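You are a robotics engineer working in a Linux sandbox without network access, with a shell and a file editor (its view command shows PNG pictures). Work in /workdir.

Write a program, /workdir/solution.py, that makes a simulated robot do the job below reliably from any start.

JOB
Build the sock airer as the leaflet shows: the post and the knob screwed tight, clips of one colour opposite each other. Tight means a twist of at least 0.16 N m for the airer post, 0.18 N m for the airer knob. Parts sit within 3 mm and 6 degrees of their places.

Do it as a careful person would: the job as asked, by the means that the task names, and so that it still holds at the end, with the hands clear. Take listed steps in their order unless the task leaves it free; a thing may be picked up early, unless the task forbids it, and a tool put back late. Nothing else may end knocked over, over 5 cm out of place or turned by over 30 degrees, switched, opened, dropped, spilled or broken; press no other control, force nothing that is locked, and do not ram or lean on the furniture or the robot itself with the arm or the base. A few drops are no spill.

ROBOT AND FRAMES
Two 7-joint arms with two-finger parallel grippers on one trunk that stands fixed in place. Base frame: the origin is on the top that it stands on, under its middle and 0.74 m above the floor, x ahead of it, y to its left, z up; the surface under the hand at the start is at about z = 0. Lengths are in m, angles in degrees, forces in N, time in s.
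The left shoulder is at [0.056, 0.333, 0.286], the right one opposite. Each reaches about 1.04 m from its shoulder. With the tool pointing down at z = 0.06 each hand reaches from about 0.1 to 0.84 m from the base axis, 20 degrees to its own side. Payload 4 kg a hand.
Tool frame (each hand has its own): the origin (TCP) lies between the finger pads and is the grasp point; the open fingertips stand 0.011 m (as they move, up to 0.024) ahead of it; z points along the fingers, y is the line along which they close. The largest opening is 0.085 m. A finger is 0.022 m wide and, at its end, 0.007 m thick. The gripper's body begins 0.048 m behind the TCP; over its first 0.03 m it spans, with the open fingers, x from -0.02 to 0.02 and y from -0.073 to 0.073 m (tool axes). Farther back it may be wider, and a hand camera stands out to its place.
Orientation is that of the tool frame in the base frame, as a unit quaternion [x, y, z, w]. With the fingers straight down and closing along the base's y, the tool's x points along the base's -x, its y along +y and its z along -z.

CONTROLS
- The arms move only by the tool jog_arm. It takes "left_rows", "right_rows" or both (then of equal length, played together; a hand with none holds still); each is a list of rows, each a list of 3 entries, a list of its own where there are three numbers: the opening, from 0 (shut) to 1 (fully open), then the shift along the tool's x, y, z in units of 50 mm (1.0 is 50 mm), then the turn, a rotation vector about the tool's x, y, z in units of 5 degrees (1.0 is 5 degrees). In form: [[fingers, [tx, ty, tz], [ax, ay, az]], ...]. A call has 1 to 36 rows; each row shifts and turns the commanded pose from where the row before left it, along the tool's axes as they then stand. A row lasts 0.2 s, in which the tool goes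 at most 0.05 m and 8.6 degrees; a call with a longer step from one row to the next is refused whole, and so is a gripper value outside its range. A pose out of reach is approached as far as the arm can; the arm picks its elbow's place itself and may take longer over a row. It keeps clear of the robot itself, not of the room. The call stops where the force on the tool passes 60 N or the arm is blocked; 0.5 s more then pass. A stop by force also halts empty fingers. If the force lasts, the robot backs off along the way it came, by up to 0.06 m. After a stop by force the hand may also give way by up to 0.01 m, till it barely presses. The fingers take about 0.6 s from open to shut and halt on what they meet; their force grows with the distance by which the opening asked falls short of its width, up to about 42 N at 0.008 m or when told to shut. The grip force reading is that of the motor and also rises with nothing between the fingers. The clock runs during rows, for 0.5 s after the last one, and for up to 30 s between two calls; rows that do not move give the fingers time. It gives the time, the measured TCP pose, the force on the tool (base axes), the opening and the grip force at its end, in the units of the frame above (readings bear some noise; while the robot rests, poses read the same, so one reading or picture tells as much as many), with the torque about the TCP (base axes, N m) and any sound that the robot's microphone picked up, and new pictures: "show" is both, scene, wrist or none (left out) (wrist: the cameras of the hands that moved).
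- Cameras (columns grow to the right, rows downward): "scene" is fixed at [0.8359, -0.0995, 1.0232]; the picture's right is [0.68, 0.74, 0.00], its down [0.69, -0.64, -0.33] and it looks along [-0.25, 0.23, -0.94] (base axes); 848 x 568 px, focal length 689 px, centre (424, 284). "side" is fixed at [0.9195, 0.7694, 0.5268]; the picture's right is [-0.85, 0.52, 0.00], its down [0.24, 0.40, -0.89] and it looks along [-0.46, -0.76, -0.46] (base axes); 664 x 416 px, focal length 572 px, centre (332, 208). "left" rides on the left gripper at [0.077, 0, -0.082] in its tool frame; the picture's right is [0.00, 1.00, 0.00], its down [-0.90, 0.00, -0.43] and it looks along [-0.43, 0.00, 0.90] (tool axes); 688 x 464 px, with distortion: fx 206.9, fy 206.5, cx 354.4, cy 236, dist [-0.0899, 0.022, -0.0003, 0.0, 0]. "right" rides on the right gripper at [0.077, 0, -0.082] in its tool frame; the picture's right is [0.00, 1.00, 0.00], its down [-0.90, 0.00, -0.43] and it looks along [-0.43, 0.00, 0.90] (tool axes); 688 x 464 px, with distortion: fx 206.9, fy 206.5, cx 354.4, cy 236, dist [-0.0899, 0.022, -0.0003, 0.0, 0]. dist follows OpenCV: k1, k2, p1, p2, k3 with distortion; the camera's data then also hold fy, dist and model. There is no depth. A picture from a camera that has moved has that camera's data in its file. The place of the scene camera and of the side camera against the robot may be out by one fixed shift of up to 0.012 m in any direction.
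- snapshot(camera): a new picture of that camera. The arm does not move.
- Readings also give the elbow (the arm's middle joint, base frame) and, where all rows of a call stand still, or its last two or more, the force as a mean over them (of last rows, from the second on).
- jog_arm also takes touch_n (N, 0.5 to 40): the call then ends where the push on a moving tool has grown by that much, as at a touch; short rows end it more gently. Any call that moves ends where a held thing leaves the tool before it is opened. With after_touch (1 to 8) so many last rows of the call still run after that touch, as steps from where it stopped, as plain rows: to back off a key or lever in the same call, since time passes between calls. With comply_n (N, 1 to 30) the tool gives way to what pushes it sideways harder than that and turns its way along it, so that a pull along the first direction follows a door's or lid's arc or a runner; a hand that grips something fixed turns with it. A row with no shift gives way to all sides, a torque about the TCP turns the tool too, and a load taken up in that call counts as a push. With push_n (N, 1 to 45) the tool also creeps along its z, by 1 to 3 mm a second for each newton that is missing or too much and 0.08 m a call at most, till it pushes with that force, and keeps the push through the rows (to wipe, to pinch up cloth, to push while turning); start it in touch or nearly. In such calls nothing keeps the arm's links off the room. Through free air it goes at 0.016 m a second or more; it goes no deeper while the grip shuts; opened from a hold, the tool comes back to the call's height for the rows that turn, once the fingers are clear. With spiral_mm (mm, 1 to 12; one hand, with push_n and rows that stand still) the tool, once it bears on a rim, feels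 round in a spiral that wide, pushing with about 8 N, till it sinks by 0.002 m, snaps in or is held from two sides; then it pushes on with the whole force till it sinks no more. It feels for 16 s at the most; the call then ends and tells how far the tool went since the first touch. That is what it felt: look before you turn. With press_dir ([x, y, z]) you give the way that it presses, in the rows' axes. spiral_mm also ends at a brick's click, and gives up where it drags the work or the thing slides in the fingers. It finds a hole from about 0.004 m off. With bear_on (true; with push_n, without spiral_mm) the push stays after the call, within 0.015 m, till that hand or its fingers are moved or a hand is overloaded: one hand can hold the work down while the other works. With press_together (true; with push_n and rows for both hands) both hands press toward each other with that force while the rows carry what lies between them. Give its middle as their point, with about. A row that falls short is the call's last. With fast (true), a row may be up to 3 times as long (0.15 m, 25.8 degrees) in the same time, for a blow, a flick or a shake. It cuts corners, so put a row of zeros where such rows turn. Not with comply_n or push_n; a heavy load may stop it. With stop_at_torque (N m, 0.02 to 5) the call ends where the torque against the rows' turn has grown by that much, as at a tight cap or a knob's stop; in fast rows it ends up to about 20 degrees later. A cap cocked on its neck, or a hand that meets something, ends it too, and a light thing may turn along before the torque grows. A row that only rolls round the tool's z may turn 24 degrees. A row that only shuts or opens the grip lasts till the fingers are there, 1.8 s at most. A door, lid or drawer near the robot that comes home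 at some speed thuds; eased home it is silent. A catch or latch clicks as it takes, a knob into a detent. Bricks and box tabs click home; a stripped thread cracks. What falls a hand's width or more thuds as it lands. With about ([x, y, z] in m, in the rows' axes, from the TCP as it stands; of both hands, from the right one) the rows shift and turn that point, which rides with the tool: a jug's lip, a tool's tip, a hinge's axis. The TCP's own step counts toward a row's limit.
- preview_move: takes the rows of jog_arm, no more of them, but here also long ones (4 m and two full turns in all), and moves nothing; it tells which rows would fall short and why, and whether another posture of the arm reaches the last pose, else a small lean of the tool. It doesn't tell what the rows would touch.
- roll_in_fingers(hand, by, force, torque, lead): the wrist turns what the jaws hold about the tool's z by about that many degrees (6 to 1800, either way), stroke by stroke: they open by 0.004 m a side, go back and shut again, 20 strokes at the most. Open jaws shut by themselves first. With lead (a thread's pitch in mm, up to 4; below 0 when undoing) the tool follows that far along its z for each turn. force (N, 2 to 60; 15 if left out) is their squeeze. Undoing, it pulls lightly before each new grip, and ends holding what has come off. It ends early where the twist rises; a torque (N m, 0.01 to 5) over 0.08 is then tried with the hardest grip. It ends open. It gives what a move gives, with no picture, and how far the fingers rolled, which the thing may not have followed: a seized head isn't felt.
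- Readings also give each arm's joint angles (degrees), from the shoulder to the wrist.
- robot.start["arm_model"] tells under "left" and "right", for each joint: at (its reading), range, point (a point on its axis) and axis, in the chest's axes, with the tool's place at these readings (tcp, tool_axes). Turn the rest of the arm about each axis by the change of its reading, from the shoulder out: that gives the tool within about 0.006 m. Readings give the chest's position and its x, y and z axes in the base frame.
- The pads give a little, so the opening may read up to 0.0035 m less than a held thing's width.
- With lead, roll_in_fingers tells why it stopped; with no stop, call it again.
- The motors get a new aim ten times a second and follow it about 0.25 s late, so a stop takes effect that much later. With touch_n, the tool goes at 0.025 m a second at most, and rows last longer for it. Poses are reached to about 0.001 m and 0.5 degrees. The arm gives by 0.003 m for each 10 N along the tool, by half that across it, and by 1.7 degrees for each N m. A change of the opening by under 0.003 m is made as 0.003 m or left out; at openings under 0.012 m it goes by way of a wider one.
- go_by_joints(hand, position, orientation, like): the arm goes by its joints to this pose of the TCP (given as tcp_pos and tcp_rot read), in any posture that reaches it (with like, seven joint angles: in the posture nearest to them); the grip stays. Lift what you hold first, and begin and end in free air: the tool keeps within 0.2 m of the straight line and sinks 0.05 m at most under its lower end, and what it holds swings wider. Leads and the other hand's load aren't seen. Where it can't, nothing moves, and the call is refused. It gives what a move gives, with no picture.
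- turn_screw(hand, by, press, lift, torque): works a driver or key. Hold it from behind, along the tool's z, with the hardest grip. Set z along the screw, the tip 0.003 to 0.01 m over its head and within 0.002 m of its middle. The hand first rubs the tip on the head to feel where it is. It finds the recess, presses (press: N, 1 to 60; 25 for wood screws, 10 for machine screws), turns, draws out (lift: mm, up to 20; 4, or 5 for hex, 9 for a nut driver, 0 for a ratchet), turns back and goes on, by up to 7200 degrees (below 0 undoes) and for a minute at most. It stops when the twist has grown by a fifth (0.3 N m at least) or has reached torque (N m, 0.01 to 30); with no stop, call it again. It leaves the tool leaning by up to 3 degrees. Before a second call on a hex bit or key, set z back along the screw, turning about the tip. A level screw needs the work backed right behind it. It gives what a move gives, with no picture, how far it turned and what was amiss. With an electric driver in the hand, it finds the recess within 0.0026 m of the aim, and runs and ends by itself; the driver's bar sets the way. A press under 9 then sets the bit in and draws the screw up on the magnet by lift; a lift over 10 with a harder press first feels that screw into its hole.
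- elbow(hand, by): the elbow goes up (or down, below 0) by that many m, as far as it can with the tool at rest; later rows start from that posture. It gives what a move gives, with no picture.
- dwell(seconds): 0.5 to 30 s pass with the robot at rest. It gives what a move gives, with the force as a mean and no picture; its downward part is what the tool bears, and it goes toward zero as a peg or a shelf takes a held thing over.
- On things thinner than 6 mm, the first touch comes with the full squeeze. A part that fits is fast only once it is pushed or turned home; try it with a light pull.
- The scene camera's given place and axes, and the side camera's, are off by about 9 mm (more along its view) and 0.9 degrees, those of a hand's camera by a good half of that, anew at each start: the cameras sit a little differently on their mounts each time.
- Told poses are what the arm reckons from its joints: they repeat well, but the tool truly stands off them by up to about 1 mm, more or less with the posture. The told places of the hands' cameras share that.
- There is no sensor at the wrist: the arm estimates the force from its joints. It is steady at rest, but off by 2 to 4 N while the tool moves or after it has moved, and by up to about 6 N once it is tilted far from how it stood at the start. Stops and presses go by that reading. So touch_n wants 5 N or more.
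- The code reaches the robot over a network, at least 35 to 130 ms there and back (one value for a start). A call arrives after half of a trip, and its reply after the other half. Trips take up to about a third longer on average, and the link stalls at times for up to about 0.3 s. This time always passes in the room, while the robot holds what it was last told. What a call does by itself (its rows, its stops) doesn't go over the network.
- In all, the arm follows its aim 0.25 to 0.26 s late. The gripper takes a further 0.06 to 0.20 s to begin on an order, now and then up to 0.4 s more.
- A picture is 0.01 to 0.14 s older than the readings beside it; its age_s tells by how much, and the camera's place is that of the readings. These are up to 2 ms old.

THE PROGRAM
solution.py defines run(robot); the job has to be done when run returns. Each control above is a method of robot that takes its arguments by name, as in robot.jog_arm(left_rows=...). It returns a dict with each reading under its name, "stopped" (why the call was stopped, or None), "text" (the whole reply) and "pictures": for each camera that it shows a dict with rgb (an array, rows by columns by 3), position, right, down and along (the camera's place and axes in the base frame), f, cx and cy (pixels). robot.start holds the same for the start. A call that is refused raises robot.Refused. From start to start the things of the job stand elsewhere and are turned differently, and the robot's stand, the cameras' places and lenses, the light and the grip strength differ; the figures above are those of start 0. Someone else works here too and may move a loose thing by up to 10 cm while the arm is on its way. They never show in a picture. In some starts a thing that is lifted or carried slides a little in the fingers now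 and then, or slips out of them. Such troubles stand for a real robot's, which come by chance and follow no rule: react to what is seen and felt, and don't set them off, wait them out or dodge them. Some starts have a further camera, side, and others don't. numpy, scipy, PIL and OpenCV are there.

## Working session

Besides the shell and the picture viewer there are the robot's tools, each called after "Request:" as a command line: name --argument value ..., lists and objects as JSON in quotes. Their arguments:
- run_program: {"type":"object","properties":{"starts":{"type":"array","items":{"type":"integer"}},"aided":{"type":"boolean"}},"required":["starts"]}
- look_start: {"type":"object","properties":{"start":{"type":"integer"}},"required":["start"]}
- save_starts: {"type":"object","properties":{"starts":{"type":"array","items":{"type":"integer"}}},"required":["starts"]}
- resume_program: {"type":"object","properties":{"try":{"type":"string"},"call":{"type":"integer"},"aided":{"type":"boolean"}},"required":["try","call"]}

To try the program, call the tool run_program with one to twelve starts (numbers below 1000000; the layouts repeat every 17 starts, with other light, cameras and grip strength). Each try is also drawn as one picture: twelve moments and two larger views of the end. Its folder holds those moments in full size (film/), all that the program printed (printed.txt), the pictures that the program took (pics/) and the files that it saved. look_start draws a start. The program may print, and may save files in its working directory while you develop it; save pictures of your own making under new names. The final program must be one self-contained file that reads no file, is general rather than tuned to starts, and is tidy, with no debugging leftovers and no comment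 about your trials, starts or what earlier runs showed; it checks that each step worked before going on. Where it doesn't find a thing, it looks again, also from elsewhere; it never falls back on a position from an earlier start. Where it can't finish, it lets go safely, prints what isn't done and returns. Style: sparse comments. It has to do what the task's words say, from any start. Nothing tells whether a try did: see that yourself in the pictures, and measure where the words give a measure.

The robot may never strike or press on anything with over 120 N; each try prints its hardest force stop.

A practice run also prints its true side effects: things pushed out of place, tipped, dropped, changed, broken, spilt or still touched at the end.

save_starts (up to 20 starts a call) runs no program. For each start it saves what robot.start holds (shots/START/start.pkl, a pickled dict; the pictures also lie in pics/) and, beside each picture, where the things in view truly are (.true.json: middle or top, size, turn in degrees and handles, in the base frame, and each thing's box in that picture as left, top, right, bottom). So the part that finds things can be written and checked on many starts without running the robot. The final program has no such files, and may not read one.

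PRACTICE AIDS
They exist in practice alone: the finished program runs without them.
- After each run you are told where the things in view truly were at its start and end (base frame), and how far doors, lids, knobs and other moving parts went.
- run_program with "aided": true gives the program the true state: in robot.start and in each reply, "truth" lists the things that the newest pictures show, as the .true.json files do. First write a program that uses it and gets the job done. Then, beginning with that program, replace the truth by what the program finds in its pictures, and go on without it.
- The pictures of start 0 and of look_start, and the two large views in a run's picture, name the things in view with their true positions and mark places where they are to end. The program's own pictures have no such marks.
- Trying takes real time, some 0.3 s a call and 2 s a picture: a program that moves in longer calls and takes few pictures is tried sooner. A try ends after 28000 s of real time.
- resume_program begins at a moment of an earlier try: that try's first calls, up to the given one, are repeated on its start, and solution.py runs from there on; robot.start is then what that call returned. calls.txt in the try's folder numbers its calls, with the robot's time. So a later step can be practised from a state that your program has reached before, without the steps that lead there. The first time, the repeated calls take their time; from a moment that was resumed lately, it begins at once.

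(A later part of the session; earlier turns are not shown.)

View /workdir/view/a.png

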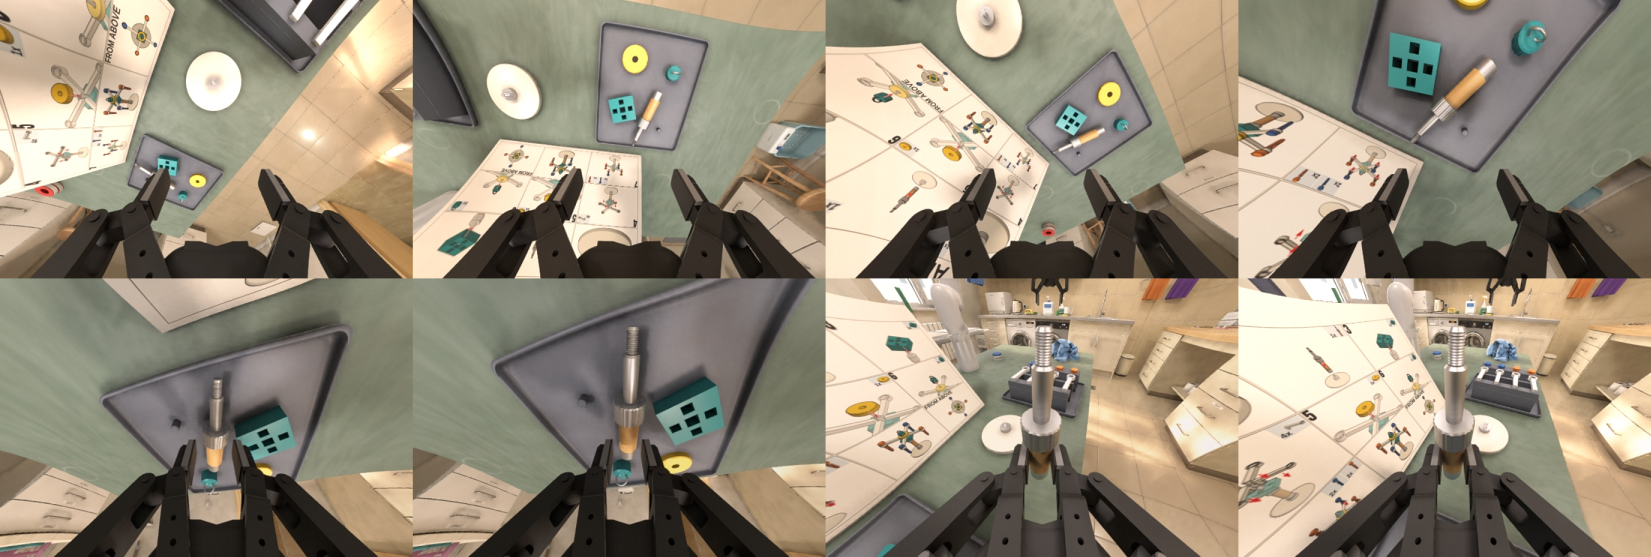

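View /workdir/view/b.png

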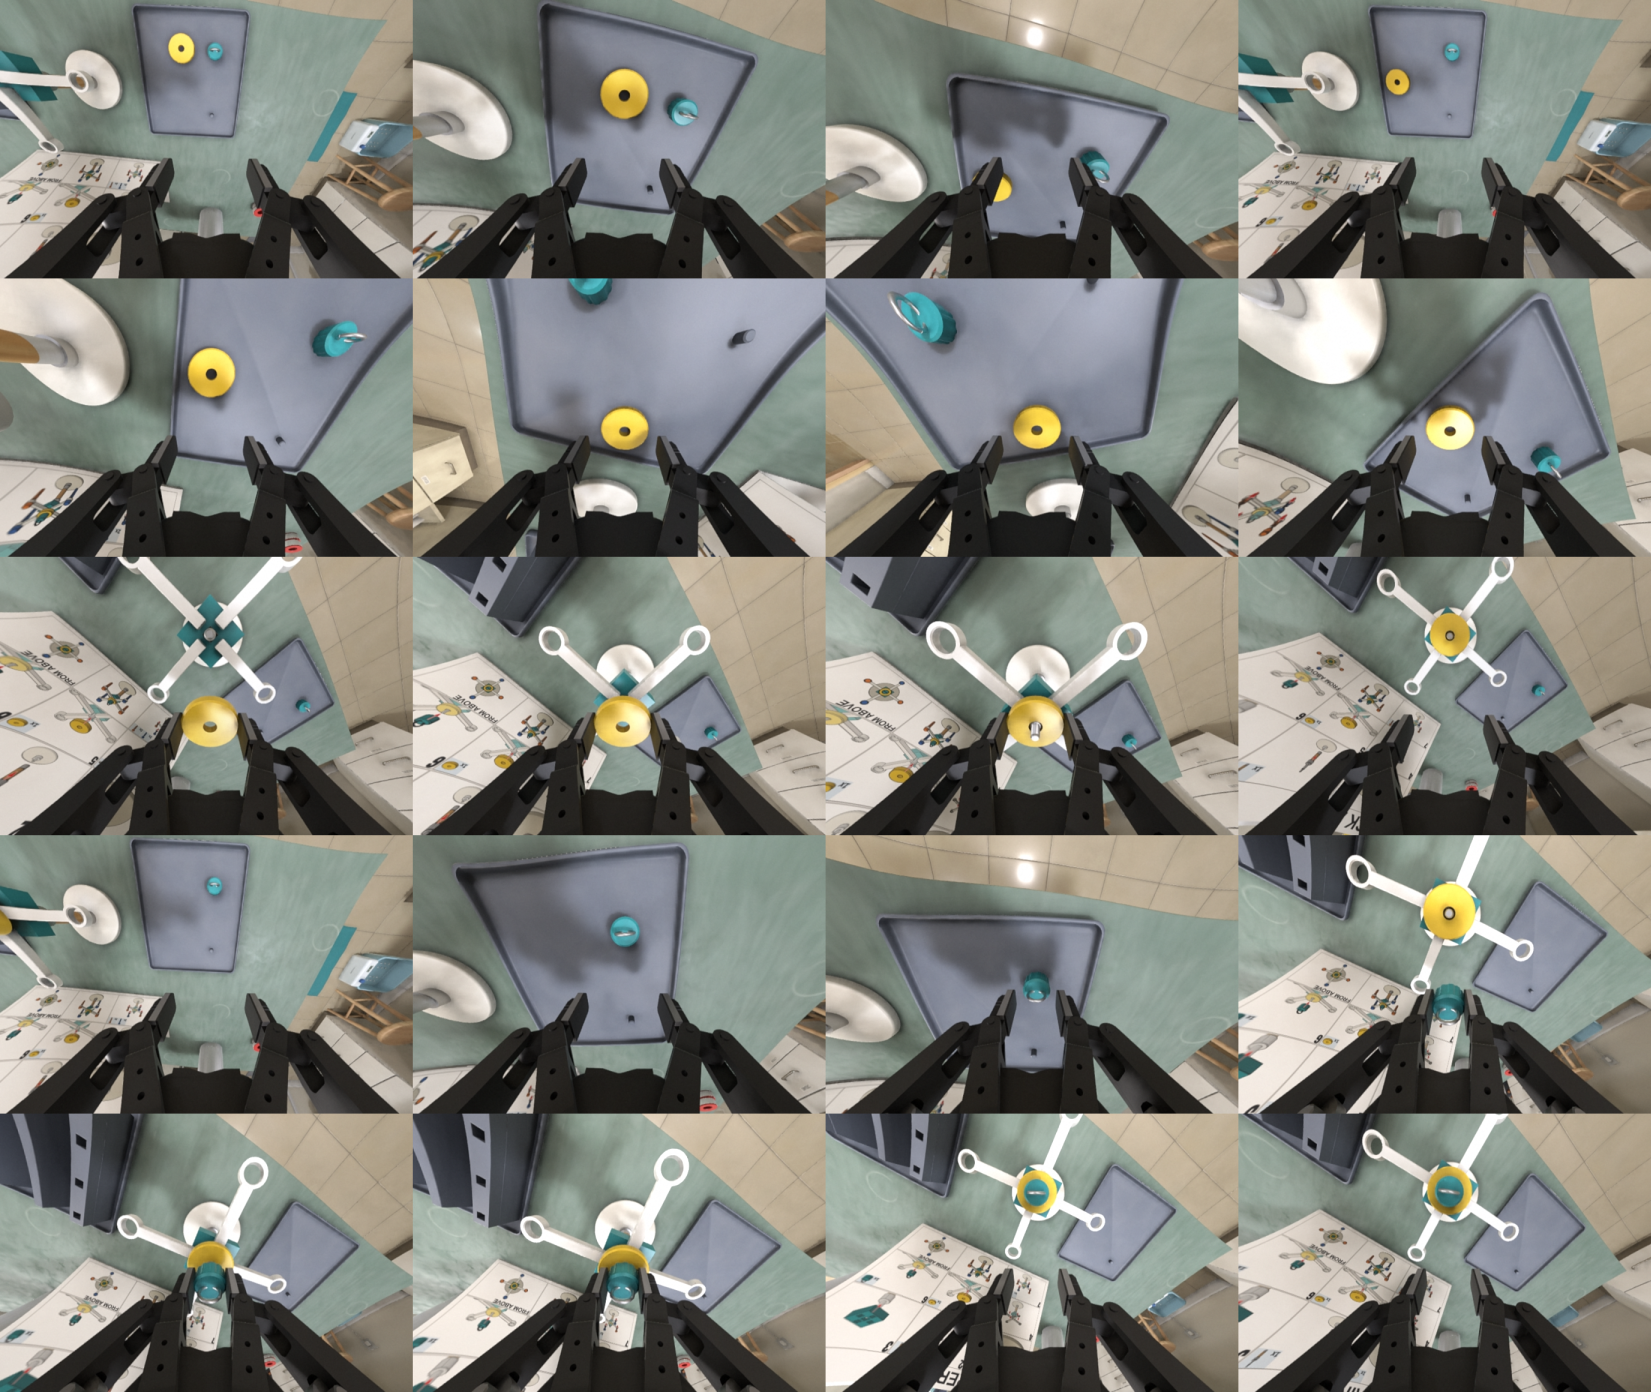

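View /workdir/view/c.png

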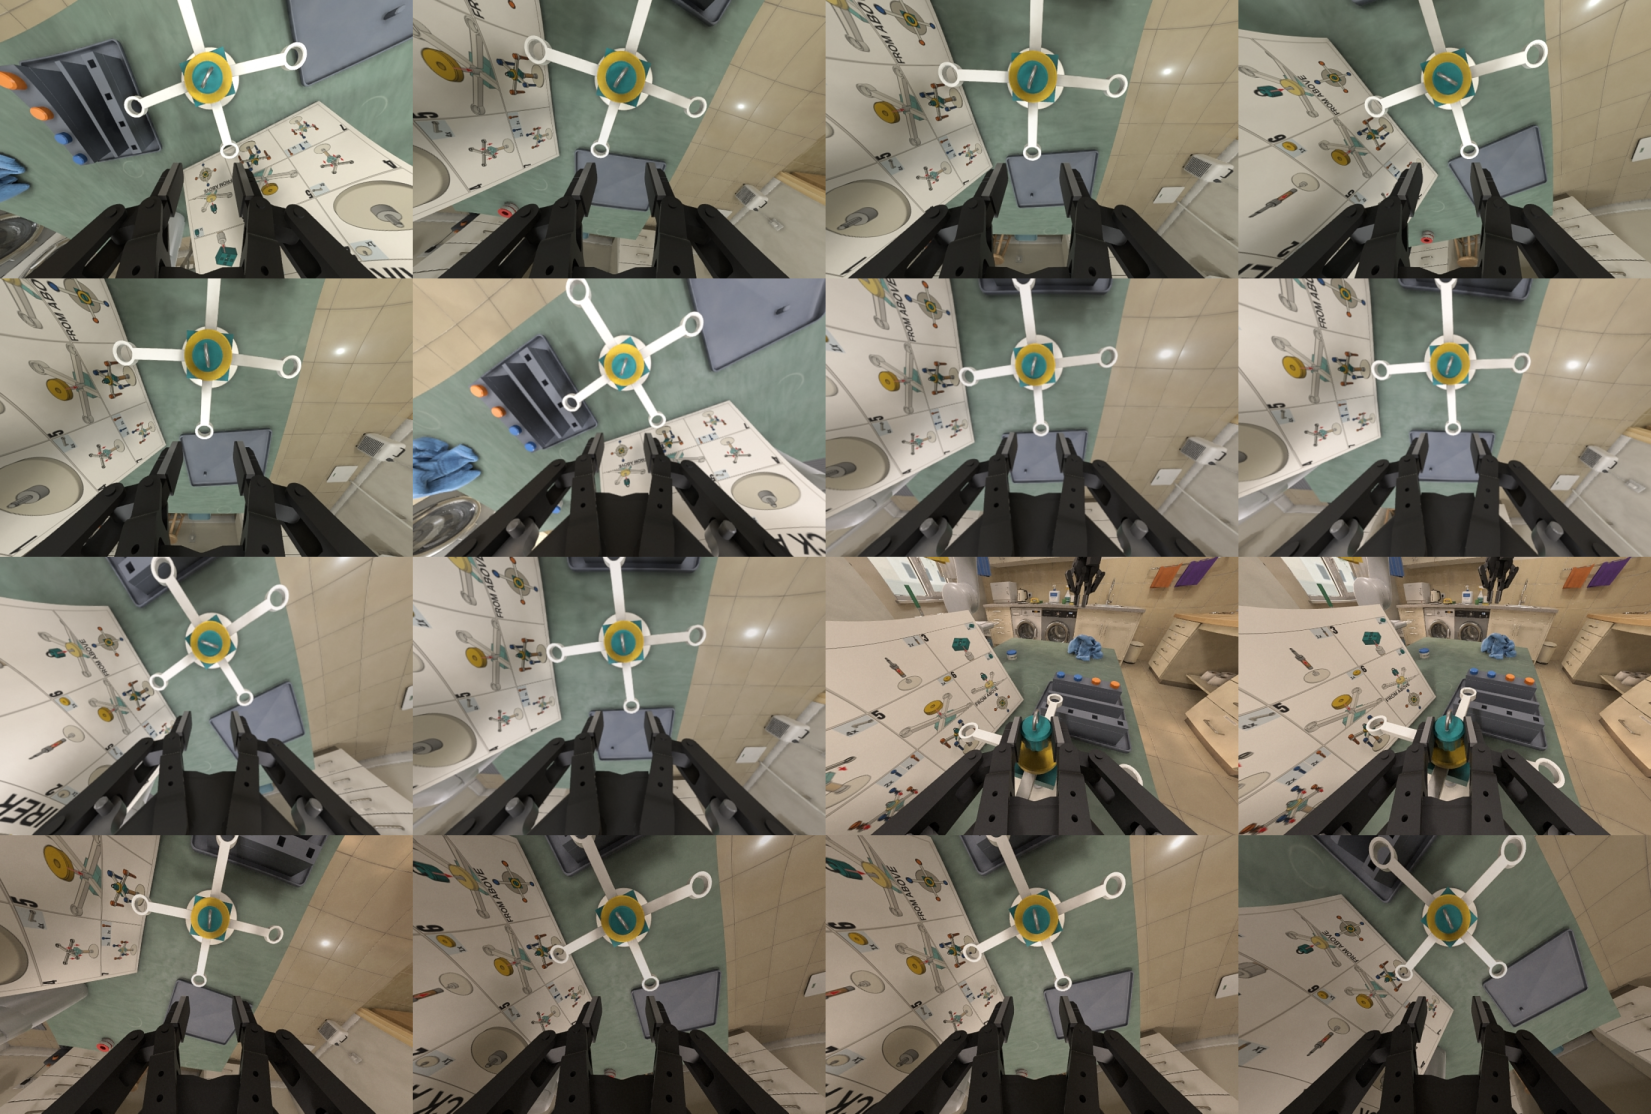

